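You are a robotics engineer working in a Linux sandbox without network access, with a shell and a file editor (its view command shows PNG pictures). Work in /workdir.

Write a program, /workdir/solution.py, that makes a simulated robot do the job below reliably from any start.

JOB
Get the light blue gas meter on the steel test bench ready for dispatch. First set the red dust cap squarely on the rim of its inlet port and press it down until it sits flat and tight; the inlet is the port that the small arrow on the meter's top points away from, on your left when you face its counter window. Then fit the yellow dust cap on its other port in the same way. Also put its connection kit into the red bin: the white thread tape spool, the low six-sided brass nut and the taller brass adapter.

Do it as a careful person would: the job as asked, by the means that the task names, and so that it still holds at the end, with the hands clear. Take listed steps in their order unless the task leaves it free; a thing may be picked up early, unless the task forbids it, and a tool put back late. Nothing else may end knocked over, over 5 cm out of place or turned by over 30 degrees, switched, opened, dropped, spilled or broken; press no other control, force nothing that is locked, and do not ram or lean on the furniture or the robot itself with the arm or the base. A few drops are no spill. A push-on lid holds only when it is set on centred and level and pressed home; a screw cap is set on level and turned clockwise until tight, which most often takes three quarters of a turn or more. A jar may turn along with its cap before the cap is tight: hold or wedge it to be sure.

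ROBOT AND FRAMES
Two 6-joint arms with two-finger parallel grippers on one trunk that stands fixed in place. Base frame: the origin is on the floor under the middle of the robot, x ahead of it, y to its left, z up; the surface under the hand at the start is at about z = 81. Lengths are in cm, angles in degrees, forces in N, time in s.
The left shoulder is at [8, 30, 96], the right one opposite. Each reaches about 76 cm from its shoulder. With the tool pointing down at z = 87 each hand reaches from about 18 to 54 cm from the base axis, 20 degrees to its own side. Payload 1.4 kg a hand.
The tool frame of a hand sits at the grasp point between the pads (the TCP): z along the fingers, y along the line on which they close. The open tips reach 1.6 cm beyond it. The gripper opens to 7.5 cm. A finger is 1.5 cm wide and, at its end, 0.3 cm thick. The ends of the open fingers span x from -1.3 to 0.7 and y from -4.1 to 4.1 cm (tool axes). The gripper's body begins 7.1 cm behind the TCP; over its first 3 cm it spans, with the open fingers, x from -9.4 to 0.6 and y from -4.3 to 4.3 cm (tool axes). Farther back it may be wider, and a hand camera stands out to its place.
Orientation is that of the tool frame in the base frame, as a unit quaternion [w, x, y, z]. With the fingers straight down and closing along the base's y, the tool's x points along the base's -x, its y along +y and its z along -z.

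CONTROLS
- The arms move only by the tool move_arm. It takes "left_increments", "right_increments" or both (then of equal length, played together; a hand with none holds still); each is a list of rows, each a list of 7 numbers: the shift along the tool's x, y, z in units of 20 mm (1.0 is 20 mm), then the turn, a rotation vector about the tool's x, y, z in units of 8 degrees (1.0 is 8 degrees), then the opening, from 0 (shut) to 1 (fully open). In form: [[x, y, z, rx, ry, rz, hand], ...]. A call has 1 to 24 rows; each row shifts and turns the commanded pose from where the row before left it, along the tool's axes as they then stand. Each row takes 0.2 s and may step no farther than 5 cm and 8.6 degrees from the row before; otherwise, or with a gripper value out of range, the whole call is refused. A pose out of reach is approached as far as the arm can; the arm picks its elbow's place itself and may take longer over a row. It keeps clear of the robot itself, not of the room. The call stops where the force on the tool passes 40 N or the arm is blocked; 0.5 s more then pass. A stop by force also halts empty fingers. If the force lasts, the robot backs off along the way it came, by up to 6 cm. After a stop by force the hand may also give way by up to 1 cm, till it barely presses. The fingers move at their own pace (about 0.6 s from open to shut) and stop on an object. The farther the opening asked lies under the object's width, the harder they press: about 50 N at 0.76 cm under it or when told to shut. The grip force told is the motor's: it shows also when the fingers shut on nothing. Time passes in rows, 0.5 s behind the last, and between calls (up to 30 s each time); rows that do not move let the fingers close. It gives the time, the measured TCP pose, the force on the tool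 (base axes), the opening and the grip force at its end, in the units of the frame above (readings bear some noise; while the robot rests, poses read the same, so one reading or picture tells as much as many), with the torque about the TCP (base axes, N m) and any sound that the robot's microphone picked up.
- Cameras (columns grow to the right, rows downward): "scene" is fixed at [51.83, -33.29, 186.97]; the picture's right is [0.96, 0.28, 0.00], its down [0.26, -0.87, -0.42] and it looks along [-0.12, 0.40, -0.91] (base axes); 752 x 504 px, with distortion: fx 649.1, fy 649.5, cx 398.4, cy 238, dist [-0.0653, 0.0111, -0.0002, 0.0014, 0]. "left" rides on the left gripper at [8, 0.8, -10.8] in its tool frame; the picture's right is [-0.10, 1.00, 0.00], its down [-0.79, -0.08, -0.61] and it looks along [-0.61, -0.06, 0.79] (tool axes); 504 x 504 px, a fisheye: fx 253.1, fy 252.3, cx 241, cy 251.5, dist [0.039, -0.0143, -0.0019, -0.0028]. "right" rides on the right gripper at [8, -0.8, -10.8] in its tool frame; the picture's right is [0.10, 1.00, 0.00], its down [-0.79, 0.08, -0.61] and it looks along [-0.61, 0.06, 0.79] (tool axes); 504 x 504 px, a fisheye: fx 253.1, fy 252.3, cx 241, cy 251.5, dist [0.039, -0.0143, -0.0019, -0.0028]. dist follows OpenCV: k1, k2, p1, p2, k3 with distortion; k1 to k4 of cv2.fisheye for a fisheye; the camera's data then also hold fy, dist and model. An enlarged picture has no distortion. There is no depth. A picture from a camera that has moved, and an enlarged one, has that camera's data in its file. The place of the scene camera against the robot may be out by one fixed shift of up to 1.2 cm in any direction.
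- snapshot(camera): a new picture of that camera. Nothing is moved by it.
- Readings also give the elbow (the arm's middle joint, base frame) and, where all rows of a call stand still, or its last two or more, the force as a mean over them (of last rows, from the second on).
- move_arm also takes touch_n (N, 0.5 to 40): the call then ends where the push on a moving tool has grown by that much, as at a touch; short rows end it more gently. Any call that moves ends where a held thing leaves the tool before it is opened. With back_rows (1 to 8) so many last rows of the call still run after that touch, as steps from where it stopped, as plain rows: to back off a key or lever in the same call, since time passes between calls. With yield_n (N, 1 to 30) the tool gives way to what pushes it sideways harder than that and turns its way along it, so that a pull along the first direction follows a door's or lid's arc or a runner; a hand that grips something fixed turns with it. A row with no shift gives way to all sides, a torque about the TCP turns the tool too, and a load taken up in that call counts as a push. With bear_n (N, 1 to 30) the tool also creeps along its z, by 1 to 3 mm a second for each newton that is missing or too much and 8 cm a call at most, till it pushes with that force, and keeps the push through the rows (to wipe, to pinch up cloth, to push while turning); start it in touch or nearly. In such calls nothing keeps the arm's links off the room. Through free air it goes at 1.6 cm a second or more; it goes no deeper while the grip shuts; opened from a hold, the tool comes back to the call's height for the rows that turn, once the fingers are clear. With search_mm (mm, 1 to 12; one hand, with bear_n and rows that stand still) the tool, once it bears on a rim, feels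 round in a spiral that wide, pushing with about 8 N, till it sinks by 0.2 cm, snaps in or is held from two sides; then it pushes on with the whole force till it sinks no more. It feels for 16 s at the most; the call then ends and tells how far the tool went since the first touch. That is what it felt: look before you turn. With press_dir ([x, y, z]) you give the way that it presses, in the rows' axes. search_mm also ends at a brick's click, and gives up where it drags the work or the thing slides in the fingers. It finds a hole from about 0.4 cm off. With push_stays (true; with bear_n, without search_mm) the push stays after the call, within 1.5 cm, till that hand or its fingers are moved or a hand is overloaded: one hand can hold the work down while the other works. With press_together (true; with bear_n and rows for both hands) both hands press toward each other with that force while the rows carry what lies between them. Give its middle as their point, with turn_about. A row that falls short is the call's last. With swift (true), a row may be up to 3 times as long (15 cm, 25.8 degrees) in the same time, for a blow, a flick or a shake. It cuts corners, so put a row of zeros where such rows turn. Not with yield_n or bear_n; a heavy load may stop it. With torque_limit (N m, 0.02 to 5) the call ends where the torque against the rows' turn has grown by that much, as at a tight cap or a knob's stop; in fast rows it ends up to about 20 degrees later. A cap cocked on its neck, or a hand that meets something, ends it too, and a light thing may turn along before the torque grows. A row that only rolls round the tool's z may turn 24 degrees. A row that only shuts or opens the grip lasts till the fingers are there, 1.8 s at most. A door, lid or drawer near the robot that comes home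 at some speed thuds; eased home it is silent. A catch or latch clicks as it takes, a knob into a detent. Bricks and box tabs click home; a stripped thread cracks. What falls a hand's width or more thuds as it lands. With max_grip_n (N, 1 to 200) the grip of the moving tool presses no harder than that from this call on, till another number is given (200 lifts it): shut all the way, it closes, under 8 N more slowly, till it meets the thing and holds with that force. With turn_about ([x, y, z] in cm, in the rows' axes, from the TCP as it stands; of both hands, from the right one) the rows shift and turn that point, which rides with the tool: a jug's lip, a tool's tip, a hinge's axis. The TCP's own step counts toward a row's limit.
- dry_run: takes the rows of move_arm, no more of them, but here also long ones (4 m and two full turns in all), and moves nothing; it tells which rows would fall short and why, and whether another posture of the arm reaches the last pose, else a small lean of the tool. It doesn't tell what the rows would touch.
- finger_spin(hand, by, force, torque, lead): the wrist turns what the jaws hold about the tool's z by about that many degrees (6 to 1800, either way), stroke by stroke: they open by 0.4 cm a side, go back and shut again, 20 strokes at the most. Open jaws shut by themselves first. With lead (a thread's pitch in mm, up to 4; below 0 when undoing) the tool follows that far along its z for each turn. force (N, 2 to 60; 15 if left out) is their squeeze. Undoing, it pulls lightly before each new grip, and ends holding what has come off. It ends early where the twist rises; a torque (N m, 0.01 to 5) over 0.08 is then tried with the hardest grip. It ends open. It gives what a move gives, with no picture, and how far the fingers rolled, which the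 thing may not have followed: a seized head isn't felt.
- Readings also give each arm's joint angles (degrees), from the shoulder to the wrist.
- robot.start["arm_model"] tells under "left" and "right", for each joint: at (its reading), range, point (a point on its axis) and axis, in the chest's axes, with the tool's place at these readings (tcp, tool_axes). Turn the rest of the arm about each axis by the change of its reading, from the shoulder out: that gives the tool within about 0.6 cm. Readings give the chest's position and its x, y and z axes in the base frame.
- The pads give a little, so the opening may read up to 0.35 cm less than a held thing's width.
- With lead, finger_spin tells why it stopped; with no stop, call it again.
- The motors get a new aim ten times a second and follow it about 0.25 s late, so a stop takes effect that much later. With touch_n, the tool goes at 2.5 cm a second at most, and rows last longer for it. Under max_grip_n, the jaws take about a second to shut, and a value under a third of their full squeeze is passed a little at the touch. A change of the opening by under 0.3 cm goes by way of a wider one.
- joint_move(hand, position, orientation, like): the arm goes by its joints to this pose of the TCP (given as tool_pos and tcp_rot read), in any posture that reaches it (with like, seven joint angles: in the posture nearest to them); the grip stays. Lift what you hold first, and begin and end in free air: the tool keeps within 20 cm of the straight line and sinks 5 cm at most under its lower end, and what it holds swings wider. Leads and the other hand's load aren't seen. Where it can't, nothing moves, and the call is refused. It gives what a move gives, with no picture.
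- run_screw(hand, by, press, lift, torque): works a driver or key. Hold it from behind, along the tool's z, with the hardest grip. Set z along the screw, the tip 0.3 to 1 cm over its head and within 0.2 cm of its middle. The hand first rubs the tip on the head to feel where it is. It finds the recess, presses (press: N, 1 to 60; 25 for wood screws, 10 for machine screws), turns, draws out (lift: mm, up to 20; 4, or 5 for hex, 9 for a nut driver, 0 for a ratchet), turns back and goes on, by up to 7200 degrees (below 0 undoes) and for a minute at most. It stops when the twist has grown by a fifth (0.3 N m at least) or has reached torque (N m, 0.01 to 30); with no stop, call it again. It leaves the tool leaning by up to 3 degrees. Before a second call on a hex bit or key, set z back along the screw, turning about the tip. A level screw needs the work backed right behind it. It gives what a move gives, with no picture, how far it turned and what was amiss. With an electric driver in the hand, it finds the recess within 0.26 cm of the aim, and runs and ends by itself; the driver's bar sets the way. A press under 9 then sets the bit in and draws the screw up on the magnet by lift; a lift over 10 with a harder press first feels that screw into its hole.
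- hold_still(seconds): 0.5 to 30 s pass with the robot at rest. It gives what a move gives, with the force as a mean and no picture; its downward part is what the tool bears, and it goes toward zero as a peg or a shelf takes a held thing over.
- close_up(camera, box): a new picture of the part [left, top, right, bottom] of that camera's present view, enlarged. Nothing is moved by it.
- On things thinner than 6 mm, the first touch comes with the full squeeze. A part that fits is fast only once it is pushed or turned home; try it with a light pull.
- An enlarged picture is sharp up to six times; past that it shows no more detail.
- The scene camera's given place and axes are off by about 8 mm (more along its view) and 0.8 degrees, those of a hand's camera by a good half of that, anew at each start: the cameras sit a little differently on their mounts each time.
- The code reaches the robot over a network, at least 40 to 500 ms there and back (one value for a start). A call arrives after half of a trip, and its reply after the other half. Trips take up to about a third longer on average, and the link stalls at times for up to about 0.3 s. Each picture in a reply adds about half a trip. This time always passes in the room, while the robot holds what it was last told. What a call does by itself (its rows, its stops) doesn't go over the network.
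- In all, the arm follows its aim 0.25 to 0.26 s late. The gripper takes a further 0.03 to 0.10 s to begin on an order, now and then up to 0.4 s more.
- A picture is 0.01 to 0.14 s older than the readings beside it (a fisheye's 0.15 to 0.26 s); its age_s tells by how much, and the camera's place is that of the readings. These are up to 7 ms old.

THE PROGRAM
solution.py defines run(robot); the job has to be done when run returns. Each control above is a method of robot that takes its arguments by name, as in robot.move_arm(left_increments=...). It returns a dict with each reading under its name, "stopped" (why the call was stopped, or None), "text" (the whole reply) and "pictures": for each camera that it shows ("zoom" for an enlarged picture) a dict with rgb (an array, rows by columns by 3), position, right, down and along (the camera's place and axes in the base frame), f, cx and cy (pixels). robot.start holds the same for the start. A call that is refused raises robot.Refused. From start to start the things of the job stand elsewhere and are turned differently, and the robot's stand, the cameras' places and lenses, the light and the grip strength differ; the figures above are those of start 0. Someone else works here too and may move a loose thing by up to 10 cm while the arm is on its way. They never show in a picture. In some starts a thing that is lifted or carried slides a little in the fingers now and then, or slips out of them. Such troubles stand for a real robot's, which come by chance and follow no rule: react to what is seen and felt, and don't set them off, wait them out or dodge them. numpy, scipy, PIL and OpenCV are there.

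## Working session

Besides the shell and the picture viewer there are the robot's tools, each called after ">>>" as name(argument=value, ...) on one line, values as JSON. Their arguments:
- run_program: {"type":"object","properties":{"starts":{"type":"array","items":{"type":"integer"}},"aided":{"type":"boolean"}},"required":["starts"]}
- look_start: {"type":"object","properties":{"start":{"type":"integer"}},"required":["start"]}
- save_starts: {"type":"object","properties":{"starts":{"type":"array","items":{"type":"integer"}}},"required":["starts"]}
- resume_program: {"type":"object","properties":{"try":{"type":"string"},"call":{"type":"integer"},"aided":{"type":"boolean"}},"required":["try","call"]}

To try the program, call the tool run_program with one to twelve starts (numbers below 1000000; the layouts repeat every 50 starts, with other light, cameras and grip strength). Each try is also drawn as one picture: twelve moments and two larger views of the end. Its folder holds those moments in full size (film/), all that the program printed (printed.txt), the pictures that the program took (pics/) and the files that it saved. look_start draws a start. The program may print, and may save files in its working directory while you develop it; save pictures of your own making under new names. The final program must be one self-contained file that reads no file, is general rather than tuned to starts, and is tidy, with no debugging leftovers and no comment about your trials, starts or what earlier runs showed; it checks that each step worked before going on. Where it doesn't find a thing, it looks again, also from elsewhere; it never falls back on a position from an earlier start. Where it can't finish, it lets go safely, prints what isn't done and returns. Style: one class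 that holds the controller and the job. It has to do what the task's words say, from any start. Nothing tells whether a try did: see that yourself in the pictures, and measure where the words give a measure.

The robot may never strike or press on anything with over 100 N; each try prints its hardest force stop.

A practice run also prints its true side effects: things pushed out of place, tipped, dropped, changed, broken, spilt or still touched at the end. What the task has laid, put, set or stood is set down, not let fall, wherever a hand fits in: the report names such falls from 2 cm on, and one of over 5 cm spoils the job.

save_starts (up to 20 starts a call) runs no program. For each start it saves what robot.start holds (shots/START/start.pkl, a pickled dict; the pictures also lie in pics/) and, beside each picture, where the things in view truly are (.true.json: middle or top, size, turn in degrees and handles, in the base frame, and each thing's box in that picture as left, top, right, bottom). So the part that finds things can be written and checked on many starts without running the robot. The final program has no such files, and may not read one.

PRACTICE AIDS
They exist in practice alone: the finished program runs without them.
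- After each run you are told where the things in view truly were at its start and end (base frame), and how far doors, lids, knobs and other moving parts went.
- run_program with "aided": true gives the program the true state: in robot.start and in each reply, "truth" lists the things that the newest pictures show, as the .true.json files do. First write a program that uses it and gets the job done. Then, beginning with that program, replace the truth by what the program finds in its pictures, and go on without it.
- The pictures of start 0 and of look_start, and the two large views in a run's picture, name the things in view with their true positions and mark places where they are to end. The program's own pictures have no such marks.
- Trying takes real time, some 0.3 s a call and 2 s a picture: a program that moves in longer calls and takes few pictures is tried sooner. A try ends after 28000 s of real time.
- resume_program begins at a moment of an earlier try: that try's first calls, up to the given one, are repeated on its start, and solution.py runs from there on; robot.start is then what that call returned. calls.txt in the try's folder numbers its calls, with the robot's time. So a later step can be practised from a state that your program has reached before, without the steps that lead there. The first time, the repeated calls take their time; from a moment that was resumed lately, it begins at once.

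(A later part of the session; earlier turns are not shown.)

```bash
cd /workdir; sed -n 420,745p src/g_job.py
```

```text
        for attempt in range(1, 4):
            self.edge = front_edge(self.snapshot(hand), self.things[name].origin)
            if self.edge:
                return
            self.travel(hand, *self.viewpoint(hand, name, attempt))

    def inspect_grip(self, hand):
        """See how the held cap sits between the fingers."""
        held = self.held[hand]
        position, frame = self.pose(hand)
        origin = position + frame @ held.offset
        upright = frame @ self.present_grip(hand)[0][0].T
        view = self.close_up(hand, origin + upright[:, 2] * 0.8, 3.6)
        poses = [(view.eye + (origin - view.eye) * r, upright @ turn(1, pivot))
                 for r in (0.94, 0.97, 1, 1.03, 1.06) for pivot in (0, -6, 6, -14, 14, -25, 25, -40, 40)]
        fit = best_fit(view, SHAPES[held.name], poses, 1.2, lean=5)
        if fit.support < 0.4:
            raise RuntimeError(f'the {held.name} does not sit properly in the fingers')
        told = view.axes @ self.lenses[hand].axes.T @ self.skew[hand].T
        held.offset, held.axis = (fit.origin - view.pivot) @ told, fit.axes[:, 2] @ told

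    # ------------------------------------------------------------ picking and putting

    def rate_pick(self, hand, name, origin):
        under = [port for port in PORTS if 'meter' in self.things and length(self.port(port) - origin) < 4.5]
        rating = self.rate(hand, self.grips(hand, name), origin, GRIP_WIDTH[name] + 2.6, (name, *under), (0, 2.5, 5, 10))
        if name == 'nut':
            rating.score -= 0.03 * np.abs(wrap(HEADINGS - self.things[name].yaw, 60))
        return rating

    def pick(self, hand, name, wishes):
        """Take up a thing that has just been located, with the tilt that suits both it and the wishes' scores."""
        tilt = None
        for look in range(4):
            origin = self.things[name].origin
            rating = self.rate_pick(hand, name, origin)
            rooms = rating.score.max(1)
            if tilt is None or rooms[tilt] < 0:
                tilt = (np.minimum(rooms, wishes) + 0.2 * (rooms + wishes) - 0.004 * TILTS).argmax()
            rating.score[np.arange(len(TILTS)) != tilt] = NO_GOOD
            position, frame, way = self.best(hand, rating, name, 0.01 * (look > 0))
            hover = position + way * np.clip(3.6 + origin[2] - (position + frame @ self.lenses[hand].eye)[2], 6, 10)
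            if look == 3 or (look and length(self.pose(hand)[0] - hover) < 1.5):
                break
            self.opening[hand] = min(GRIP_WIDTH[name] + 2.6, FULL_OPENING)
            self.travel(hand, hover, frame)
            if not self.confirm(name, hand, 3.0):
                raise RuntimeError(f'the {name} is no longer where it was')
        self.creep(hand, position + 3 * way, frame, 0.2)
        self.creep(hand, position, frame)
        self.set_fingers(hand, 0)
        width = self.reading[hand + '_opening']
        if not GRIP_WIDTH[name] - 0.7 < width < 2 * SHAPES[name].half[0] + 0.3:
            raise RuntimeError(f'the fingers missed the {name}')
        position, frame = self.pose(hand)
        del self.things[name]
        self.held[hand] = SimpleNamespace(name=name, width=width, axis=frame[2], source=origin,
                                          offset=(origin - position) @ frame * [1, 0, 1])
        self.rise(hand, 6)

    def rate_puts(self, hand, name, grips, places):
        """Rate the grips for setting a thing down at each of the (origin, merit) places."""
        ratings, walls = [], self.solids(('bin', name))[1:]
        for origin, merit in places:
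            beneath = [item for item in self.stowed if self.things[item].origin[2] + SHAPES[item].height < origin[2] + 0.2]
            rating = self.rate(hand, grips, origin, GRIP_WIDTH[name] + 0.8, ('bin', name, *beneath), (0, 2, 5, 10), 1.1)
            passing = origin + rating.ways * max(self.bench + 8 - origin[2], 4)
            rating.score += np.where(distance_to(walls, passing) > SHAPES[name].half[0] + 0.3, merit, NO_GOOD)
            ratings.append(vars(rating))
        return SimpleNamespace(**{key: np.concatenate([rating[key] for rating in ratings], 1) for key in ratings[0]})

    def bin_places(self, name, step, drops):
        """Where a thing can go in the bin: on the floor, toward an end, else squarely on the spool, else on what is there."""
        radius, places = SHAPES[name].half[0], []
        for x in np.arange(-3, 3.1, step):
            for y in np.arange(-4.5, 4.6, step):
                room = min(5.2 - abs(x), y + 7.1, 6.5 - y) - radius
                gaps = {item: length(at[:2] - [x, y]) - SHAPES[item].half[0] - radius for item, at in self.stowed.items()}
                tops = [self.stowed[item][2] + SHAPES[item].height for item, gap in gaps.items() if gap < 0.2]
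                left_free = np.hypot(abs(x) + 1.5, y - 3.2) - 5.5 if name != KIT[-1] else 0
                merit = min(room, 0.8, *gaps.values()) - 0.8 + 0.7 * min(left_free, 0)
                if room > 0.2:
                    places.append(([x, y, max(tops)], -2.5) if tops else ([x, y, BIN_FLOOR], merit))
        if list(self.stowed) == ['tape']:
            places.append((self.stowed['tape'] + UP * SHAPES['tape'].height, -0.7))
        return [(self.place('bin', place) + UP * drop, merit + DROPS[drop])
                for place, merit in places for drop in drops if place[2] + drop < HIGHEST_RELEASE]

    def bench_places(self, near):
        """Free places along the bench's front edge, those near a point preferred."""
        rows = self.edge + np.array([5, 9]) if self.edge else [near[0]]
        places = [np.array([x, y, self.bench]) for x in rows for y in np.arange(-48, 49, 4)]
        return [(place, -0.01 * length(place - near)) for place in places if distance_to(self.solids()[1:], place) > 5]

    def put(self, hand, position, frame, way):
        """Lower the held thing along a way until it stands, let go and lift the hand."""
        held = self.held[hand]
        self.creep(hand, position + 9 * way, frame, 0.2, 3)
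        self.creep(hand, position + 3 * way, frame, 0.2, 3)
        self.creep(hand, position - 0.3 * UP, frame, 0.15, 3)
        if self.pose(hand)[0][2] > position[2] + 1.2:
            raise RuntimeError(f'something is in the way of the {held.name}')
        self.let_go(hand, 0.9)
        self.creep(hand, position + 10 * way, frame, calls=1)

    def let_go(self, hand, gap):
        held, self.held[hand] = self.held[hand], None
        position, frame = self.pose(hand)
        self.things[held.name] = SimpleNamespace(origin=position + frame @ held.offset, yaw=0.0)
        self.set_fingers(hand, self.reading[hand + '_opening'] + gap)

    def put_on_bench(self, hand, places):
        rating = self.rate_puts(hand, self.held[hand].name, self.present_grip(hand), places)
        position, frame, way = self.best(hand, rating, 'bench')
        self.travel(hand, position + 9 * way, frame)
        self.put(hand, position, frame, way)

    # ------------------------------------------------------------ the caps

    def rate_port(self, hand, port, grips):
        """Rate the grips for holding a cap just over a port's rim."""
        return self.rate(hand, grips, self.port(port) + UP * (RIM + 0.5), 5.6, (port, *CAPS), (-0.5 - SKIRT, 0, 2, 4))

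    def rests_on(self, cap, port):
        offset = self.things[cap].origin - self.port(port) - UP * (RIM - SKIRT)
        return length(offset[:2]) < 0.9 and abs(offset[2]) < 0.7

    def fetch_cap(self, hand, cap, helper, wishes):
        """Take up a located cap with a tilt that the wishes allow; the helper first moves it if it lies badly."""

        def worth(origin):
            return np.minimum(self.rate_pick(hand, cap, origin).score.max(1), wishes).max()

        origin = self.things[cap].origin
        present = worth(origin)
        if present < min(0.5, wishes.max() - 0.3):
            places = [(place, merit + min(worth(place), 1.2)) for place, merit in self.bench_places(origin)]
            places = [(place, merit) for place, merit in places if merit > max(present, NO_GOOD / 2) + 0.2]
            if places:
                self.pick(helper, cap, self.rate_puts(helper, cap, self.grips(helper, cap), places).score.max(1))
                self.put_on_bench(helper, places)
                helper = None
        if helper != hand:
            self.locate(cap, hand)
        self.pick(hand, cap, wishes)

    def measure_port(self, hand, port, reach):
        """Fit the port's thread in a close-up and shift the meter to match."""
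        meter = self.things['meter']
        fit = self.examine('port', hand, self.port(port), meter.yaw, reach)
        if not fit:
            raise RuntimeError(f'the {port} is not where it was')
        self.level(hand, fit)
        meter.origin = meter.origin + fit.origin - self.port(port)

    def seat(self, hand, port):
        """Set the held cap on the port, so that it sinks over the rim, and let go."""
        self.locate('meter', hand)
        self.inspect_grip(hand)
        position, frame, way = self.best(hand, self.rate_port(hand, port, self.present_grip(hand)), port)
        ahead = heading_of(frame)
        swing = turn(2, np.degrees(np.arctan2(ahead[1], ahead[0])))
        lowest_look = np.clip(self.port(port)[2] + 1.8 - (position + frame @ self.lenses[hand].eye)[2], 0.7, 4.5)

        def over_rim(height, beyond=0.0):
            (upright,), (lever,) = self.present_grip(hand)
            target = self.port(port) + UP * (RIM + height) + (way - UP) * max(height - 0.7, 0) + ahead * beyond
            return target - swing @ lever, swing @ upright

        def depth():
            here, axes = self.pose(hand)
            return RIM - (here + axes @ self.held[hand].offset - self.port(port))[2]

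        self.travel(hand, *over_rim(max(lowest_look, 3.0)))
        self.measure_port(hand, port, 1.5)
        for beyond in (0.05, 0.25, -0.2, 0.45):
            self.creep(hand, *over_rim(lowest_look, beyond))
            self.inspect_grip(hand)
            self.measure_port(hand, port, 0.4)
            self.creep(hand, *over_rim(0.3, beyond), 0.05, 8)
            for back in (0, 0.2, 0.4):
                self.creep(hand, *over_rim(-0.7, beyond - back), 0.1, 3)
                if depth() > 0.45:
                    here, axes = self.pose(hand)
                    self.creep(hand, here - UP * (SKIRT + 0.1 - depth()), axes, 0.1, 3)
                    break
            if depth() > 0.85:
                self.let_go(hand, 1.4)
                self.rise(hand, 5)
                return
            self.rise(hand, 1.5)
        raise RuntimeError(f'the cap does not slip over the {port}')

    def press(self, hand, cap, port):
        """Press the middle of the seated cap with the shut fingertips until it snaps home."""
        frames = attitude(TILTS, 0)
        grips = frames @ self.skew[hand].T, frames @ TIP_CORNER

        def on_top():
            rating = self.rate(hand, grips, self.things[cap].origin + UP * SHAPES[cap].height, 0.8, (port, cap), (0, 4))
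            rating.score -= 0.1 * np.maximum(TILTS - 74, 0)[:, None]
            return self.best(hand, rating, cap, 0.01)

        for force in (18, 24, 30):
            position, frame, way = on_top()
            self.opening[hand] = 0.8
            self.travel(hand, position + 4 * way, frame)
            if not self.confirm(cap, hand, 1.0) or not self.rests_on(cap, port):
                raise RuntimeError(f'the {cap} does not sit squarely on the {port}')
            position, frame, way = on_top()
            self.creep(hand, position + 0.4 * UP, frame, 0.08)
            self.creep(hand, position - 0.3 * UP, frame, calls=2)
            here, axes, joint_axes, joint_points = forward(hand, self.joints(hand))
            arms = np.cross(here + axes @ TIP_CORNER - joint_points, -UP) / 100
            stroke = np.degrees(np.sum(arms * joint_axes, 1) * force / STIFFNESS)
            shares = np.r_[np.linspace(0.1, 1, 10), 1, 1, 1, np.linspace(0.9, 0, 10)]
            self.play(hand, self.aim[hand] + shares[:, None] * stroke)
            self.rise(hand, 4)
            if self.snapped:
                return
        raise RuntimeError(f'the {cap} does not snap home')

    def fit_cap(self, cap, port):
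        self.locate('meter', 'right')
        wishes = {hand: self.rate_port(hand, port, self.grips(hand, cap)).score.max(1) - 0.04 * np.maximum(TILTS - 68, 0)
                  for hand in SIDE}
        hand = 'right' if wishes['right'].max() > min(0.6, wishes['left'].max() - 0.5) else 'left'
        helper = self.locate(cap)
        if self.edge is None:
            self.find_edge(helper, cap)
        if self.rests_on(cap, port):
            hand = helper
        else:
            self.snapped = False
            self.fetch_cap(hand, cap, helper, wishes[hand])
            self.seat(hand, port)
        self.press(hand, cap, port)
        del self.things[cap]
        self.capped.append(port)
        self.shapes['meter'] = meter_shape(self.capped)

    # ------------------------------------------------------------ the kit

    def note_stowed(self, name):
        """Note where a thing stands in the bin; False if it is not in there."""
        box = self.things['bin']
        offset = (self.things[name].origin - box.origin) @ turn(2, box.yaw)
        self.stowed.pop(name, None)
        if np.all(np.abs(offset) < [5.2, 7.2, 5]):
            self.stowed[name] = offset
        return name in self.stowed

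    def stow(self, name):
        self.locate('bin', 'left')
        hand = self.locate(name)
        if self.note_stowed(name):
            return
        places = self.bin_places(name, 1.5, (0, 1.4, 2.8))
        self.pick(hand, name, self.rate_puts(hand, name, self.grips(hand, name), places).score.max(1))
        self.locate('bin', hand)
        for look in range(3):
            rating = self.rate_puts(hand, name, self.present_grip(hand), self.bin_places(name, 0.75, DROPS))
            position, frame, way = self.best(hand, rating, 'bin', 0.002)
            if look and length(self.pose(hand)[0] - position - 10 * way) < 3:
                break
            self.travel(hand, position + 10 * way, frame)
            if not self.confirm('bin', hand):
                raise RuntimeError('the bin is no longer where it was')
        self.put(hand, position, frame, way)
        self.note_stowed(name)
        self.locate('bin', hand)
        if not self.confirm(name, hand):
            self.locate(name, hand)
        if not self.note_stowed(name):
            raise RuntimeError(f'the {name} is not in the bin')

    # ------------------------------------------------------------ the whole job

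    def get_clear(self):
        """Get both hands empty and away from the things, setting down what they hold."""
        for hand in SIDE:
            if self.held[hand]:
                self.rise(hand, 6)
                self.put_on_bench(hand, self.bench_places(self.held[hand].source))
            elif not self.is_parked(hand):
                self.set_fingers(hand, self.reading[hand + '_opening'] + 1.5)
                self.rise(hand, 6)

    def attempt(self, what, step, *arguments):
        """Try a step until it works, getting the hands clear after each failure."""
        for number in range(ATTEMPTS):
            try:
                if number or any(self.held.values()):
                    self.get_clear()
                step(*arguments)
                return True
            except (RuntimeError, self.robot.Refused) as trouble:
                print(f'{what}: {trouble}')
        return False

    def prepare(self):
        for hand in SIDE:
            self.calibrate(hand)
        self.survey('meter', 'bin', *CAPS, *KIT)

    def run(self):
        undone = []
        self.attempt('looking round', self.prepare)
        for cap, port in CAPS.items():
            if undone or not self.attempt(cap, self.fit_cap, cap, port):
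                undone.append(f'the {cap} is not on the {port}')
        self.attempt('meter', self.locate, 'meter', 'left')
        for name in KIT:
            if not self.attempt(name, self.stow, name):
                undone.append(f'the {name} is not in the bin')
        if not self.attempt('parking', self.park, *SIDE):
            undone.append('the hands are not parked')
        print('Not done: ' + '; '.join(undone) if undone else 'The meter is capped and its kit is in the bin.')


def run(robot):
    Job(robot).run()
```

```bash
cd /workdir; cat src/b_camera.py src/c_shapes.py src/d_models.py src/e_fit.py src/e_spot.py
```

```text
# ---------------------------------------------------------------- cameras

def make_view(picture):
    u, _, vt = np.linalg.svd(np.array([picture['right'], picture['down'], picture['along']], float).T)
    return SimpleNamespace(
        rgb=picture['rgb'].astype(np.float32), eye=np.array(picture['position'], float), axes=u @ vt,
        focal=np.array([picture['f'], picture.get('fy', picture['f'])]), centre=np.array([picture['cx'], picture['cy']]),
        fisheye=picture.get('model') == 'fisheye', dist=np.array(picture.get('dist', [0] * 5), float))


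def project(view, points):
    x, y, z = np.moveaxis((points - view.eye) @ view.axes, -1, 0)
    k = view.dist
    if view.fisheye:
        radius = np.hypot(x, y) + 1e-9
        angle = np.arctan2(radius, z)
        gain = angle * np.polyval([*k[3::-1], 1], np.minimum(angle ** 2, 2.0)) / radius
        return np.stack([x * gain, y * gain], -1) * view.focal + view.centre
    u, v = x / np.maximum(z, 1e-3), y / np.maximum(z, 1e-3)
    square = np.minimum(u * u + v * v, 1.5)
    gain = np.polyval([k[4], k[1], k[0], 1], square)
    return np.stack([u * gain + 2 * k[2] * u * v + k[3] * (square + 2 * u * u),
                     v * gain + 2 * k[3] * u * v + k[2] * (square + 2 * v * v)], -1) * view.focal + view.centre


def sight_line(view, pixel):
    """Unit direction in which a pixel looks."""
    flat = (np.asarray(pixel, float) - view.centre) / view.focal
    if view.fisheye:
        angle = radius = length(flat) + 1e-9
        for _ in range(8):
            angle = radius / np.polyval([*view.dist[3::-1], 1], angle ** 2)
        return view.axes @ np.append(flat * np.sin(angle) / radius, np.cos(angle))
    return view.axes @ unit(np.append(cv2.undistortPoints(flat.reshape(1, 1, 2), np.eye(3), view.dist), 1))


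def sample(image, pixels):
    pixels = pixels.astype(np.float32)
    return cv2.remap(image, pixels[..., 0], pixels[..., 1], cv2.INTER_LINEAR, borderMode=cv2.BORDER_REPLICATE)


def inside(view, pixels, border=2):
    return np.all((pixels >= border) & (pixels < np.array(view.rgb.shape[1::-1]) - border), -1)


def white_balance(rgb):
    """Channel gains that make the commonest colour of a wide picture, steel and concrete, grey."""
    pixels = rgb[::3, ::3].reshape(-1, 3)
    pixels = pixels[(pixels.min(1) > 50) & (pixels.max(1) < 240)]
    gains = 1 / np.median(pixels / pixels.mean(1, keepdims=True), axis=0)
    return gains.astype(np.float32)


def tint(rgb, colour):
    """How far each pixel has the colour, from 0 to 1."""
    red, green, blue = np.moveaxis(rgb, -1, 0)
    top = rgb.max(-1) + 12
    if colour == 'red':
        amount = (red - 1.6 * green + 0.6 * np.minimum(green, blue)) / top / 0.35
    elif colour == 'yellow':
        amount = np.minimum(np.minimum(red, green) - blue, 2 * (green - blue) - 0.7 * (red - blue)) / top / 0.25
    elif colour == 'blue':
        amount = np.minimum(blue - red, 3 * (blue - green) + 8) / top / 0.16
    else:
        amount = rgb.min(-1) / 200
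    return np.clip(amount, 0, 1).astype(np.float32)


# ---------------------------------------------------------------- shapes of the things

def part(corners, profile, coloured=slice(None), at=(0, 0), ceiling=np.inf):
    """A solid whose level sections are scaled copies of a convex polygon.

    The profile lists (scale, height) from the bottom outward, up the outside and inward over the top;
    coloured picks those of its segments that have the thing's colour; ceiling cuts corners short.
    """
    corners, profile = np.array(corners, float), np.array(profile, float)
    rings = np.dstack([profile[:, None, :1] * corners + at, np.minimum(np.repeat(profile[:, 1:], len(corners), 1), ceiling)])
    following = np.roll(rings, -1, 1)
    sides = np.roll(corners, -1, 0) - corners
    normals = unit(np.cross(np.c_[sides, np.zeros(len(sides))], rings[1:] + following[1:] - rings[:-1] - following[:-1]))
    walls = sides[:, ::-1] * [1, -1]
    colours = np.zeros(len(profile) - 1)
    colours[coloured] = 1
    grain = np.array([profile[:, 0].max(), profile[:, 1].max()]) / 200
    section = cv2.fillPoly(np.zeros((206, 206), np.uint8), [np.rint(profile / grain + 2).astype(np.int32)], 1)
    section[:, :3] = section[:, 3:4]
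    return SimpleNamespace(rings=rings, normals=normals, colours=colours, at=np.array(at), grain=grain,
                           middles=(rings[1:] + following[1:] + rings[:-1] + following[:-1]) / 4,
                           walls=walls / np.sum(walls * corners, 1, keepdims=True),
                           section=cv2.erode(section, np.ones((5, 5), np.uint8)))


def polygon(sides):
    angles = np.arange(sides) * 2 * np.pi / sides
    return np.c_[np.cos(angles), np.sin(angles)]


def outline(parts, eye, spacing):
    """Points on the edges that show from eye, all in the thing's own frame.

    Returns the points, the edges' directions, a point on the face beside each, and by how much
    more that face has the thing's colour than what lies across the edge.
    """
    edges = []
    for solid in parts:
        rings, normals, middles = solid.rings, solid.normals, solid.middles
        facing = np.sum(normals * (eye - middles), -1) > 0
        colours = solid.colours[:, None] * facing
        faces = np.dstack([facing, colours, normals, middles])
        level = rings[1:-1], np.roll(rings, -1, 1)[1:-1], faces[:-1], faces[1:]
        upright = rings[:-1], rings[1:], np.roll(faces, 1, 1), faces
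        for start, end, one, other in (level, upright):
            crease = (np.sum(one[..., 2:5] * other[..., 2:5], -1) < 0.75) | (one[..., 1] != other[..., 1])
            shown = (one[..., 0] != other[..., 0]) | (crease & (one[..., 0] > 0))
            beside = np.where(one[..., :1] > 0, one[..., 5:], other[..., 5:])
            contrast = (one[..., 1] - other[..., 1]) * np.where(one[..., 0] > 0, 1, -1)
            edges.append(np.dstack([start, end - start, beside, contrast])[shown])
    edges = np.vstack(edges)
    ends = np.cumsum(length(edges[:, 3:6]))
    marks = np.arange(spacing / 2, ends[-1], spacing)
    index = np.searchsorted(ends, marks)
    edges = edges[index]
    directions = unit(edges[:, 3:6])
    points = edges[:, :3] + edges[:, 3:6] - directions * (ends[index] - marks)[:, None]
    depth = length(np.ptp(points, axis=0))
    rays = points[:, None] + unit(eye - points)[:, None] * np.linspace(0.02, 1, 100)[:, None] ** 1.3 * depth
    seen = np.ones(len(points), bool)
    for solid in parts:
        scale = ((rays[..., :2] - solid.at) @ solid.walls.T).max(-1)
        cells = np.clip(np.rint(np.dstack([scale, rays[..., 2]]) / solid.grain + 2), 0, 205).astype(int)
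        seen &= ~solid.section[cells[..., 1], cells[..., 0]].any(1)
    return points[seen], directions[seen], edges[seen, 6:9], edges[seen, 9]


def shape(parts, colour, spacing, half, height, period=0, support=0.45):
    """A thing's model. It looks the same when turned by period; 0 stands for round.

    Support is the share of its outline that must lie on edges of a picture for it to count as seen.
    """
    return SimpleNamespace(parts=parts, colour=colour, spacing=spacing, half=half, height=height, period=period,
                           support=support)


def port_part(x, threaded=False):
    """A port from the meter's top to its rim: blue boss and neck, then the steel thread."""
    crests = [ring for z in np.linspace(1.88, 3.35, 7) for ring in ((1.48, z - 0.08), (1.66, z))]
    profile = [(0, 0), (2.39, 0), (2.06, 0.61), (1.7, 0.82), (1.7, 1.67), *(crests if threaded else []),
               (1.61, 3.5), (1.21, 3.5), (1.21, 2.0)]
    return part(polygon(14)[:, ::-1] * [-1, 1], np.array(profile) * 0.98, coloured=slice(4), at=(x, 0))


def cap_part(z=0.0, **options):
    profile = np.array([(0, 0), (2.15, 0), (2.15, 1.43), (2.1, 1.55), (1.98, 1.6), (0, 1.6)])
    return part(polygon(48), profile + [0, z], **options)


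def bin_part():
    """A tapered tray with rounded corners, whose wall is cut down to a lip at the -y end."""
    side = np.array([(4.6, -7.9), (4.7, -7.9), (5.2, -7.9), (5.54, -7.76), (5.68, -7.4),
                     (5.68, 7.4), (5.54, 7.76), (5.2, 7.9)])
    corners = np.vstack([side, side[::-1] * [-1, 1]])
    return part(corners, [(0, 0), (0.957, 0), (1, 8), (0.955, 8), (0.912, BIN_FLOOR), (0, BIN_FLOOR)],
                ceiling=np.where(np.abs(corners[:, 0]) < 4.65, 4.45, 8))


def meter_shape(capped):
    """The meter is known by its two ports, with the caps that are on them."""
    parts = [port_part(x) for x in PORTS.values()]
    parts += [cap_part(RIM - SKIRT, coloured=slice(0), at=(PORTS[port], 0)) for port in capped]
    return shape(parts, 'blue', 0.35, (10, 7), 3.5, 360 if len(capped) == 1 else 180, support=0.55)


SHAPES = {
    'red cap': shape([cap_part()], 'red', 0.2, (2.15, 2.15), 1.6),
    'yellow cap': shape([cap_part()], 'yellow', 0.2, (2.15, 2.15), 1.6),
    'tape': shape([part(polygon(32), [(1.15, 0), (2.68, 0), (2.68, 0.2), (2.4, 0.2), (2.4, 1.3), (2.68, 1.3),
                                      (2.68, 1.5), (1.15, 1.5), (1.15, 0)])], 'white', 0.25, (2.7, 2.7), 1.5),
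    'nut': shape([part(polygon(6), [(1.6, 0), (2.2, 0), (2.2, 1.7), (2.1, 1.8), (1.6, 1.8), (1.6, 0)])],
                 'yellow', 0.2, (2.2, 2.2), 1.8, 60),
    'adapter': shape([part(polygon(16), [(0, 0), (1.48, 0), (1.48, 1.58), (0, 1.58)]),
                      part(polygon(6), [(0, 1.58), (2.0, 1.58), (2.0, 2.33), (1.8, 2.48), (0, 2.48)]),
                      part(polygon(16), [(0, 2.48), (1.03, 2.48), (1.03, 4.0), (0.8, 4.0), (0.8, 2.48)])],
                     'yellow', 0.2, (2.0, 2.0), 4.0, 60),
    'bin': shape([bin_part()], 'red', 0.7, (6, 8), 8, 360, support=0.35),
    'meter': meter_shape([]),
    'port': shape([port_part(0, threaded=True)], 'blue', 0.12, (2.4, 2.4), 3.5, support=0.4),
}

# ---------------------------------------------------------------- fitting shapes to pictures

def drawn(view, shape, origin, axes):
    """A shape's outline at a pose: points, their pixels, normals toward the face beside them, contrasts."""
    points, directions, beside, contrast = outline(shape.parts, (view.eye - origin) @ axes, shape.spacing)
    points = points @ axes.T + origin
    pixels = project(view, points)
    normals = unit(project(view, points + 0.05 * directions @ axes.T) - pixels)[:, ::-1] * [1, -1]
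    toward = np.sum(normals * (project(view, beside @ axes.T + origin) - pixels), -1)
    return points, pixels, normals * np.where(toward < 0, -1, 1)[:, None], contrast


def slopes(view, colour, blur):
    """Gradients of the three channels and of the colour's tint, as two images of four channels."""
    smooth = cv2.GaussianBlur(view.rgb, (0, 0), blur)
    image = np.dstack([np.sqrt(smooth + 10), cv2.GaussianBlur(tint(view.rgb, colour), (0, 0), blur)])
    return [cv2.Sobel(image, cv2.CV_32F, *order) * blur / 8 for order in ((1, 0), (0, 1))]


def edge_strength(dx, dy, normal_x, normal_y):
    """Strength of an edge across a normal, from 0 to 1, and the signed rise of the tint along it."""
    across, along = dx * normal_x + dy * normal_y, dx * normal_y - dy * normal_x
    plain = np.maximum(length(across[..., :3]) - 1.5 * length(along[..., :3]) - 0.03, 0)
    rise = np.sign(across[..., 3]) * np.maximum(np.abs(across[..., 3]) - np.abs(along[..., 3]), 0)
    return plain / (plain + 0.25), rise / (np.abs(rise) + 0.15)


def search(view, shape, poses, reach):
    """Slide the outline of each pose over the picture by up to reach cm; returns the moved poses, best first."""
    distance = length(poses[0][0] - view.eye)
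    step = max(1.0, view.focal[0] / distance * shape.spacing * 0.3)
    small = [cv2.resize(image, None, fx=1 / step, fy=1 / step, interpolation=cv2.INTER_AREA)
             for image in slopes(view, shape.colour, 0.7 * step)]
    span = min(int(reach * view.focal[0] / distance / step) + 1, max(small[0].shape) // 2)
    maps = [[np.pad(layer, 2 * span) for layer in edge_strength(*small, *normal)]
            for normal in polygon(16).astype(np.float32)]
    found = []
    for origin, axes in poses:
        _, pixels, normals, contrast = drawn(view, shape, origin, axes)
        cells = np.rint((pixels + 0.5) / step - 0.5).astype(int) + span
        bins = np.rint(np.arctan2(normals[:, 1], normals[:, 0]) * 8 / np.pi).astype(int) % 16
        total = np.zeros((2 * span + 1,) * 2, np.float32)
        for (u, v), (plain, rise), sign in zip(cells, (maps[b] for b in bins), contrast):
            if 0 <= u < plain.shape[1] - 2 * span and 0 <= v < plain.shape[0] - 2 * span:
                window = np.s_[v:v + 2 * span + 1, u:u + 2 * span + 1]
                total += plain[window] + sign * rise[window] if sign else plain[window]
        _, score, _, peak = cv2.minMaxLoc(total / len(cells))
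        ray = sight_line(view, project(view, origin) + (np.array(peak) - span) * step)
        found.append((score, view.eye + ray * length(origin - view.eye), axes))
    return [(origin, axes) for _, origin, axes in sorted(found, key=lambda entry: -entry[0])]


def refine(view, shape, origin, axes, lean):
    """Pull the outline onto the picture's edges. The pose may lean by about lean degrees from where it began.

    Returns the pose, its covariance (shift, then turn) and the share of the outline that lies on an edge.
    """
    first_origin, first_axes = origin, axes
    scale = view.focal[0] / length(origin - view.eye)
    spread = np.array([2, 2, 2, lean, lean, 8 if shape.period else 0.01])
    for width in (1.0, 0.7, 0.5, 0.35, 0.25, 0.2, 0.2):
        width = max(2.5, width * shape.spacing * scale)
        dx, dy = slopes(view, shape.colour, max(0.8, width / 5))
        points, pixels, normals, contrast = drawn(view, shape, origin, axes)
        offsets = np.linspace(-width, width, 41)
        lines = pixels[:, None] + normals[:, None] * offsets[:, None]
        plain, rise = edge_strength(sample(dx, lines), sample(dy, lines), normals[:, :1, None], normals[:, 1:, None])
        strength = (plain + contrast[:, None] * rise) * inside(view, lines)
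        peaks = (strength >= np.roll(strength, 1, 1)) & (strength >= np.roll(strength, -1, 1))
        peaks[:, [0, -1]] = False
        appeal = strength * peaks * np.exp(-0.5 * (offsets / width) ** 2)
        gaps, support = offsets[appeal.argmax(1)], np.clip(appeal.max(1) / 0.4, 0, 1)
        moves = [np.broadcast_to(axis, points.shape) for axis in np.eye(3)]
        moves += [np.cross(np.radians(axis), points - origin) for axis in axes.T]
        jacobian = np.stack([np.sum((project(view, points + 0.01 * m) - pixels) * normals, 1) * 100 for m in moves], 1)
        drift = np.r_[origin - first_origin, to_vector(first_axes.T @ axes)]
        noise = np.hypot(0.5, 0.02 * scale) * np.sqrt(len(points) / 10)
        change = np.zeros(6)
        for _ in range(6):
            weights = support / (1 + ((gaps - jacobian @ change) / (0.25 * width)) ** 2) / noise ** 2
            covariance = np.linalg.inv(jacobian.T @ (weights[:, None] * jacobian) + np.diag(spread ** -2.0))
            change = covariance @ (jacobian.T @ (weights * gaps) - drift / spread ** 2)
        origin, axes = origin + change[:3], axes @ to_matrix(change[3:])
    hits = support * (np.abs(gaps - jacobian @ change) < 0.5 * width)
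    shown = inside(view, pixels)
    return SimpleNamespace(origin=origin, axes=axes, covariance=covariance, shown=shown.mean(),
                           points=points[shown], hits=hits[shown], support=hits.sum() / max(shown.sum(), 1))


def best_fit(view, shape, poses, reach, lean):
    """The best supported of the fits that begin near these poses."""
    fits = [refine(view, shape, *pose, lean) for pose in search(view, shape, poses, reach)[:3]]
    return max(fits, key=lambda fit: fit.support)


def both_ports(view, shape, fit, lean):
    """Improve a weak fit of the meter by swinging it about either port. Its support is then little above the weaker port's."""
    if fit.support < 0.65:
        poses = [(fit.origin + found * fit.axes[:, 0] - wanted * axes[:, 0], axes) for found in PORTS.values()
                 for wanted in PORTS.values() for axes in turn(2, np.arange(0, shape.period, 4))]
        fit = max(fit, best_fit(view, shape, poses, 0.8, lean), key=lambda fit: fit.support)
    ends = (fit.points - fit.origin) @ fit.axes[:, 0] > 0
    fit.support = min(fit.support, *(fit.hits[end].sum() / max(end.sum(), 1) + 0.15 for end in (ends, ~ends)))
    return fit

# ---------------------------------------------------------------- reading pictures

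def blurred(plan, radius):
    return cv2.GaussianBlur(plan, (0, 0), radius / PLAN_CELL)


def spots(view, shape, level, count):
    """Places where a thing whose origin is at this level may stand, the likeliest first."""
    x, y = np.meshgrid(np.arange(28, 88, PLAN_CELL), np.arange(-65, 70, PLAN_CELL))
    pixels = project(view, np.dstack([x, y, np.full_like(x, level + 0.6 * shape.height)]))
    seen = inside(view, pixels)
    plan = sample(view.rgb, pixels)
    radius = min(shape.half)
    if shape.colour == 'white':
        grey = blurred(plan.mean(-1), 0.14)
        slope = cv2.Sobel(grey, cv2.CV_32F, 1, 0) + 1j * cv2.Sobel(grey, cv2.CV_32F, 0, 1)
        doubled = slope ** 2 / (np.abs(slope) ** 2 + 12 ** 2) * seen
        offset = np.add.outer(1j * np.arange(-16, 17), np.arange(-16, 17)) * PLAN_CELL + 1e-6
        rings = sum(np.exp(-0.5 * ((np.abs(offset) - r) / 0.22) ** 2) for r in (radius, 0.43 * radius))
        kernel = rings / rings.sum() * (offset / np.abs(offset)) ** 2
        score = cv2.filter2D(doubled.real, -1, kernel.real) + cv2.filter2D(doubled.imag, -1, kernel.imag)
    else:
        amount = tint(plan, shape.colour) * seen
        reach = int((length(shape.half) + 1.2) / PLAN_CELL)
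        ring = cv2.circle(np.zeros((2 * reach + 1,) * 2, np.uint8), (reach, reach), reach, 1)
        core = blurred(amount, 0.6 * radius)
        score = core * (1 - 0.75 * cv2.dilate(blurred(amount, 0.25 * radius), ring))
    score = np.ascontiguousarray(score * seen)
    places = []
    for _ in range(count):
        _, best, _, (column, row) = cv2.minMaxLoc(score)
        if best < 0.08:
            break
        places.append(np.array([x[row, column], y[row, column], level]))
        cv2.circle(score, (column, row), int(1.6 * radius / PLAN_CELL), 0, -1)
    return places


def arrow_match(view, origin, yaw):
    """How much better the mark 'IN >' on the meter's top reads along yaw than against it."""
    x, y = np.meshgrid(np.arange(-60, 61) / 20, np.arange(-32, 33) / 20)
    grey = sample(view.rgb, project(view, origin + np.dstack([x, y, 0 * x]) @ turn(2, yaw).T)).mean(-1)
    strokes = [[(-1.65, -0.5), (-1.65, 0.5)], [(-1.2, -0.5), (-1.2, 0.5), (-0.35, -0.5), (-0.35, 0.5)],
               [(0.95, 0.38), (1.75, 0), (0.95, -0.38)]]
    mark = np.full((41, 97), 255, np.uint8)
    cv2.polylines(mark, [np.rint(np.array(stroke) * 20 + [48, 20]).astype(np.int32) for stroke in strokes], False, 0, 3)
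    mark = cv2.GaussianBlur(mark.astype(np.float32), (0, 0), 1.5)
    along, against = (cv2.matchTemplate(grey, m.copy(), cv2.TM_CCOEFF_NORMED).max() for m in (mark, mark[::-1, ::-1]))
    return along - against


def lip_match(view, origin, yaw):
    """Positive if the bin's low lip is at its -y end, going by whether its farther end has a wall above the lip."""
    axes = turn(2, yaw)
    away = np.sign((origin - view.eye) @ axes)
    x, z = np.meshgrid(np.linspace(-1, 3.5, 10), np.linspace(5.8, 7.2, 5))
    wall = origin + (np.dstack([x, np.full_like(x, 7.7), z]) * [*away[:2], 1]) @ axes.T
    return away[1] * (tint(sample(view.rgb, project(view, wall)), 'red').mean() - 0.5)


def front_edge(view, near):
    """The x of the first long, sharp line across the way from a thing on the bench to the robot; None if none shows."""
    back, across = np.meshgrid(np.arange(0, 32, 0.15), np.arange(-16, 16, 0.4))
    lines = []
    for slant in np.linspace(-0.12, 0.12, 17):
        pixels = project(view, np.dstack([near[0] - back + slant * across, near[1] + across, 0 * back + near[2]]))
        steps = np.abs(cv2.Sobel(np.sqrt(sample(view.rgb, pixels).mean(-1) + 10), cv2.CV_32F, 1, 0))
        sharp = cv2.dilate(steps, np.ones((1, 3))) > 2.0
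        seen = inside(view, pixels)
        lines.append((sharp & seen).sum(0) / np.maximum(seen.sum(0), 35))
    found = np.flatnonzero(np.max(lines, 0) > 0.62)
    return near[0] - back[0, found[0]] - 0.3 if len(found) else None


def mount_error(view):
    """Shift that puts a hand camera, given in the tool frame, where the dark outline of the open fingers says it is."""
    corners = np.array([(-2.77, 3.75, -1.5), (-0.46, 3.75, 1.47), (0.65, 3.75, 1.47), (0.65, 4.03, 1.47),
                        (0.65, 4.5, -1.2), (0.65, 4.93, -2.2)])
    finger = np.linspace(corners[:-1], corners[1:], 9)[1:-1].reshape(-1, 3)
    fingers = np.vstack([finger, finger * [1, -1, 1]])
    grey = view.rgb.mean(-1)
    dark = np.uint8(grey < np.percentile(grey, [15, 55]).mean())
    depth = cv2.distanceTransform(dark, cv2.DIST_L2, 0) - cv2.distanceTransform(1 - dark, cv2.DIST_L2, 0) - dark + 0.5

    def misfit(shift):
        return map_coordinates(depth, project(view, fingers - shift).T[::-1], order=1, mode='nearest')

    shift = np.zeros(3)
    for pixels in (30, 6, 1):
        shift = least_squares(misfit, shift, loss='cauchy', f_scale=pixels, x_scale=0.1).x
    return shift if np.median(np.abs(misfit(shift))) < 2 else None
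```

```bash
cd /workdir; cat dev/wrap.py dev/ed.py dev/vis.py dev/servo.py build.sh; ls runs | tail -30
```

```text
# ================= development logging only
import pickle, functools, time as _time, traceback
np.set_printoptions(suppress=True, linewidth=220, precision=2)
_LOG = []; _J = []; _TRUTH = {}; _NAMES = {'meter': 'gas meter', 'bin': 'flat-cell bin', 'tape': 'thread tape', 'nut': 'union nut', 'adapter': 'brass adapter', 'red cap': 'dust cap', 'yellow cap': 'dust cap'}
class _Spy:
    def __init__(s, robot): s._r = robot; s.start = robot.start; s.Refused = robot.Refused; s.truth = []; s.take(robot.start)
    def take(s, r):
        t = r.get('truth') or []
        t = t['things'] if isinstance(t, dict) else t
        if t: s.truth = t
        return r
    def __getattr__(s, k):
        f = getattr(s._r, k)
        def g(**kw):
            r = s.take(f(**kw)); s.n = s.__dict__.get('n', 0) + 1
            for l in r['text'].splitlines():
                if l.startswith('heard'): print('     ', l)
            return r
        return g
def _true(name, near):
    c = [t for t in _J[0].robot.truth if t['name'] == _NAMES.get(name, 'gas meter') and 'foot_top_z' in t]
    if not c: return ''
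    t = min(c, key=lambda t: length(np.array(t['centre']) - near)); o = np.array([*t['centre'][:2], t['foot_top_z'][0]])
    if t['name'] == 'gas meter':
        o = o + turn(2, t['yaw']) @ [0, 1.6, 24.57]
        if name != 'meter': o = min((o + turn(2, t['yaw']) @ [x, 0, 0] for x in (-6.5, 6.5)), key=lambda p: length(p - near))
    return f"err {(near - o).round(1)} ty{t['yaw']:.0f} tt{t['tilt']}"
def _say(*a): print(f"[{_J[0].robot.__dict__.get('n', 0)} {_J[0].reading['time']:.0f}]", *a)
_best_fit = best_fit
def best_fit(view, shape, poses, reach, lean):
    f = _best_fit(view, shape, poses, reach, lean); name = ([k for k, v in SHAPES.items() if v is shape] + ['meter'])[0]
    v = dict(vars(view)); v['rgb'] = cv2.imencode('.jpg', np.clip(view.rgb, 0, 255).astype(np.uint8), [cv2.IMWRITE_JPEG_QUALITY, 97])[1]
    _LOG.append(dict(name=name, view=v, origin=f.origin, axes=f.axes, support=f.support, truth=_J[0].robot.truth, guess=poses[len(poses) // 2], reach=reach, capped=list(_J[0].capped)))
    _say(f"  fit#{len(_LOG)-1} {name} {'scene' if view.eye[2] > 150 else 'hand'} {f.origin.round(1)} y{np.degrees(np.arctan2(f.axes[1,0], f.axes[0,0])):.0f} ln {np.degrees(np.cross(f.axes[:,2], UP))[:2].round(0)} sup {f.support:.2f}", _true(name, f.origin))
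    return f
def _desc(job, hand):
    p, F = job.pose(hand); F = F @ job.skew[hand]
    return f"{hand[0]} at {p.round(1)} tilt {np.degrees(np.arccos(-F[2,2])):.0f} hd {np.degrees(np.arctan2(-F[0,1], F[1,1])):.0f} op {job.reading[hand+'_opening']}"
def _hook(name, after=None, before=None):
    f = getattr(Job, name)
    @functools.wraps(f)
    def g(s, *a, **k):
        n0 = s.robot.__dict__.get('n', 0)
        if before: before(s, a)
        r = f(s, *a, **k)
        if after: after(s, a, r, s.robot.__dict__.get('n', 0) - n0)
        return r
    setattr(Job, name, g)
_hook('travel', lambda s, a, r, n: _say('travel', _desc(s, a[0])))
_hook('creep', lambda s, a, r, n: _say(f'  creep {n}', _desc(s, a[0]), 'miss', s.pose(a[0])[0] - a[1], 'lead', (s.aim[a[0]] - s.joints(a[0])).round(1)))
_hook('calibrate', lambda s, a, r, n: _say('mount', a[0], s.mount[a[0]], n))
_hook('level', lambda s, a, r, n: _say('     skew', to_vector(s.skew[a[0]]).round(1), '->', a[1].origin))
_hook('find_edge', lambda s, a, r, n: _say('edge', s.edge))
_hook('best', lambda s, a, r, n: _say('  best', a[2], 'score %.2f' % a[1].score.max(), r[0], r[2]))
_hook('set_fingers', lambda s, a, r, n: _say('fingers', _desc(s, a[0])))
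_hook('inspect_grip', lambda s, a, r, n: _say('  grip', s.held[a[0]].offset, s.held[a[0]].axis))
for _n in ('fetch_cap', 'seat', 'press', 'stow', 'pick', 'put', 'survey', 'locate', 'get_clear', 'fit_cap'):
    _hook(_n, before=lambda s, a, _n=_n: _say('==', _n, *[x for x in a if isinstance(x, (str, list))]))
_SERVO = []; _play = Job.play
def _logged_play(s, hand, path):
    a0, j0 = np.array(s.aim[hand]), s.joints(hand)
    try: _play(s, hand, path)
    finally: _SERVO.append((s.robot.__dict__.get('n', 0), hand, a0, j0, np.array(path), s.joints(hand), np.array(s.reading[hand + '_contact_force']), s.reading[hand + '_opening'], bool(s.held[hand])))
Job.play = _logged_play
_sight = Job.support_in_sight
def _logged_sight(s, name, view, fit):
    r = _sight(s, name, view, fit)
    if abs(r - fit.support) > 0.02: _say('     in sight %.2f' % r)
    return r
Job.support_in_sight = _logged_sight
_arrow = arrow_match
def arrow_match(*a):
    m = _arrow(*a); _say('     arrow %.2f' % m); return m
_edge = front_edge
def front_edge(view, near):
    v = dict(vars(view)); v['rgb'] = cv2.imencode('.jpg', np.clip(view.rgb, 0, 255).astype(np.uint8), [cv2.IMWRITE_JPEG_QUALITY, 97])[1]
    _LOG.append(dict(name='edge', view=v, origin=near, truth=_J[0].robot.truth)); return _edge(view, near)
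_lip = lip_match
def lip_match(*a):
    m = _lip(*a); _say('     lip %.2f' % m); return m
def run(robot):
    job = Job(_Spy(robot)); _J.append(job)
    try: job.run()
    except Exception: print(traceback.format_exc())
    finally: pickle.dump(_LOG, open('log.pkl', 'wb')); pickle.dump(_SERVO, open('servo.pkl', 'wb'))
def sub(path, a, b):
    s=open(path).read(); assert s.count(a)==1, (path, a, s.count(a)); open(path,'w').write(s.replace(a,b))
def cut(path, a, b, new):
    s=open(path).read(); i=s.index(a); j=s.index(b,i); open(path,'w').write(s[:i]+new+s[j:])
G='/workdir/src/g_job.py'; H='/workdir/src/a_head.py'; W='/workdir/dev/wrap.py'
import sys,pickle,json,glob
import numpy as np
exec(''.join(open(f).read() for f in sorted(glob.glob('/workdir/src/[a-f]_*.py'))))
np.set_printoptions(suppress=True,linewidth=200,precision=2)
from PIL import Image, ImageDraw
def overlay(view,items,size=500,text=''):
    k=size/view.rgb.shape[0]
    im=Image.fromarray(np.clip(view.rgb,0,255).astype(np.uint8)).resize((int(view.rgb.shape[1]*k),size),Image.BICUBIC); d=ImageDraw.Draw(im)
    for sh,o,a in items:
        _,px,n,c=drawn(view,sh,o,a)
        for (u,v),ci in zip((px+0.5)*k-0.5,c): d.ellipse([u-1,v-1,u+1,v+1],fill=(0,255,0) if ci else (0,255,255))
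    if view.eye[2]<150: im=im.rotate(180)
    w=(im.size[0]-size)//2; im=im.crop((w,0,w+size,size)); ImageDraw.Draw(im).text((3,3),text,fill=(255,0,255))
    return im
def grid(ims,cols=3,out='/tmp/a.png'):
    w,h=ims[0].size; G=Image.new('RGB',(cols*w,((len(ims)-1)//cols+1)*h))
    for j,i in enumerate(ims): G.paste(i,((j%cols)*w,(j//cols)*h))
    G.save(out)
def things(r):
    t=r.get('truth',[]); return t['things'] if isinstance(t,dict) else t
def load(run): return dict(pickle.load(open(f'/workdir/runs/{run}/log.pkl','rb')))
def pic(r): return make_view(list(r['pictures'].values())[0])
def sharp_score(v,sh,o,a,blur):
    key=('s',blur)
    if getattr(v,'key',None)!=key: v.sl=slopes(v,sh.colour,blur); v.key=key
    _,px,n,c=drawn(v,sh,o,a)
    pl,ri=edge_strength(sample(v.sl[0],px[:,None]),sample(v.sl[1],px[:,None]),n[:,:1,None],n[:,1:,None])
    return float(np.mean(pl[:,0]+c*ri[:,0]))
def tune(make,x0,cases,steps=(0.2,0.1,0.05,0.025),fixed=()):
    """cases: [view, origin, axes]"""
    x=np.array(x0,float)
    for st in steps:
        for rep in range(2):
            sh=make(x)
            for c in cases: f=refine(c[0],sh,c[1],c[2],4); c[1],c[2]=f.origin,f.axes
            def sc(x):
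                sh=make(x); return np.mean([sharp_score(c[0],sh,c[1],c[2],round(max(1,0.6*st*c[0].focal[0]/length(c[1]-c[0].eye)),1)) for c in cases])
            best=sc(x)
            for i in range(len(x)):
                if i in fixed: continue
                for d in (st,-st):
                    while True:
                        y=x.copy(); y[i]+=d; s=sc(y)
                        if s>best+1e-4: x,best=y,s
                        else: break
        print(st,x,round(best,3),flush=True)
    return x
from types import SimpleNamespace
def fits(run,name=None):
    out=[]
    for i,e in enumerate(pickle.load(open(f'/workdir/runs/{run}/log.pkl','rb'))):
        if name and e['name']!=name: continue
        v=SimpleNamespace(**e['view']); v.rgb=cv2.imdecode(v.rgb,1).astype(np.float32); e['view']=v; e['i']=i; out.append(e)
    return out
exec(open('/workdir/dev/vis.py').read())
run,a,b=sys.argv[1],int(sys.argv[2]),int(sys.argv[3])
S=pickle.load(open(f'/workdir/runs/{run}/servo.pkl','rb'))
for n,h,a0,j0,p,j1,f,o,held in S:
    if a<=n<=b: print(n,h[0],len(p),'dcmd',p[-1]-a0,'dq',j1-j0,'lead',p[-1]-j1,'el %.1f'%j1[2],'at',forward(h,j1)[0],'F',f.round(0))
#!/bin/bash
# ./build.sh -> clean solution ; ./build.sh dev -> with logging to log.txt
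cd /workdir
cat src/[a-z]_*.py > solution.py
if [ "$1" = dev ]; then
cat dev/wrap.py >> solution.py
cat >> solution.py <<'F'
import builtins
_file = open('log.txt', 'w')
def print(*a):
    builtins.print(*a, file=_file, flush=True)
    if not str(a[0]).startswith(('[', ' ')): builtins.print(*a)
F
fi
python -c "import ast;ast.parse(open('solution.py').read())" && wc -l solution.py
010_start17
010_start6
011_start17
012_start17
013_start0
013_start1
013_start2
013_start3
013_start4
013_start5
014_start1
014_start2
014_start5
016_start0
016_start1
016_start2
017_start3
017_start4
017_start5
017_start6
017_start7
017_start8
018_start10
018_start11
018_start12
018_start13
018_start14
018_start15
018_start3
018_start9
```

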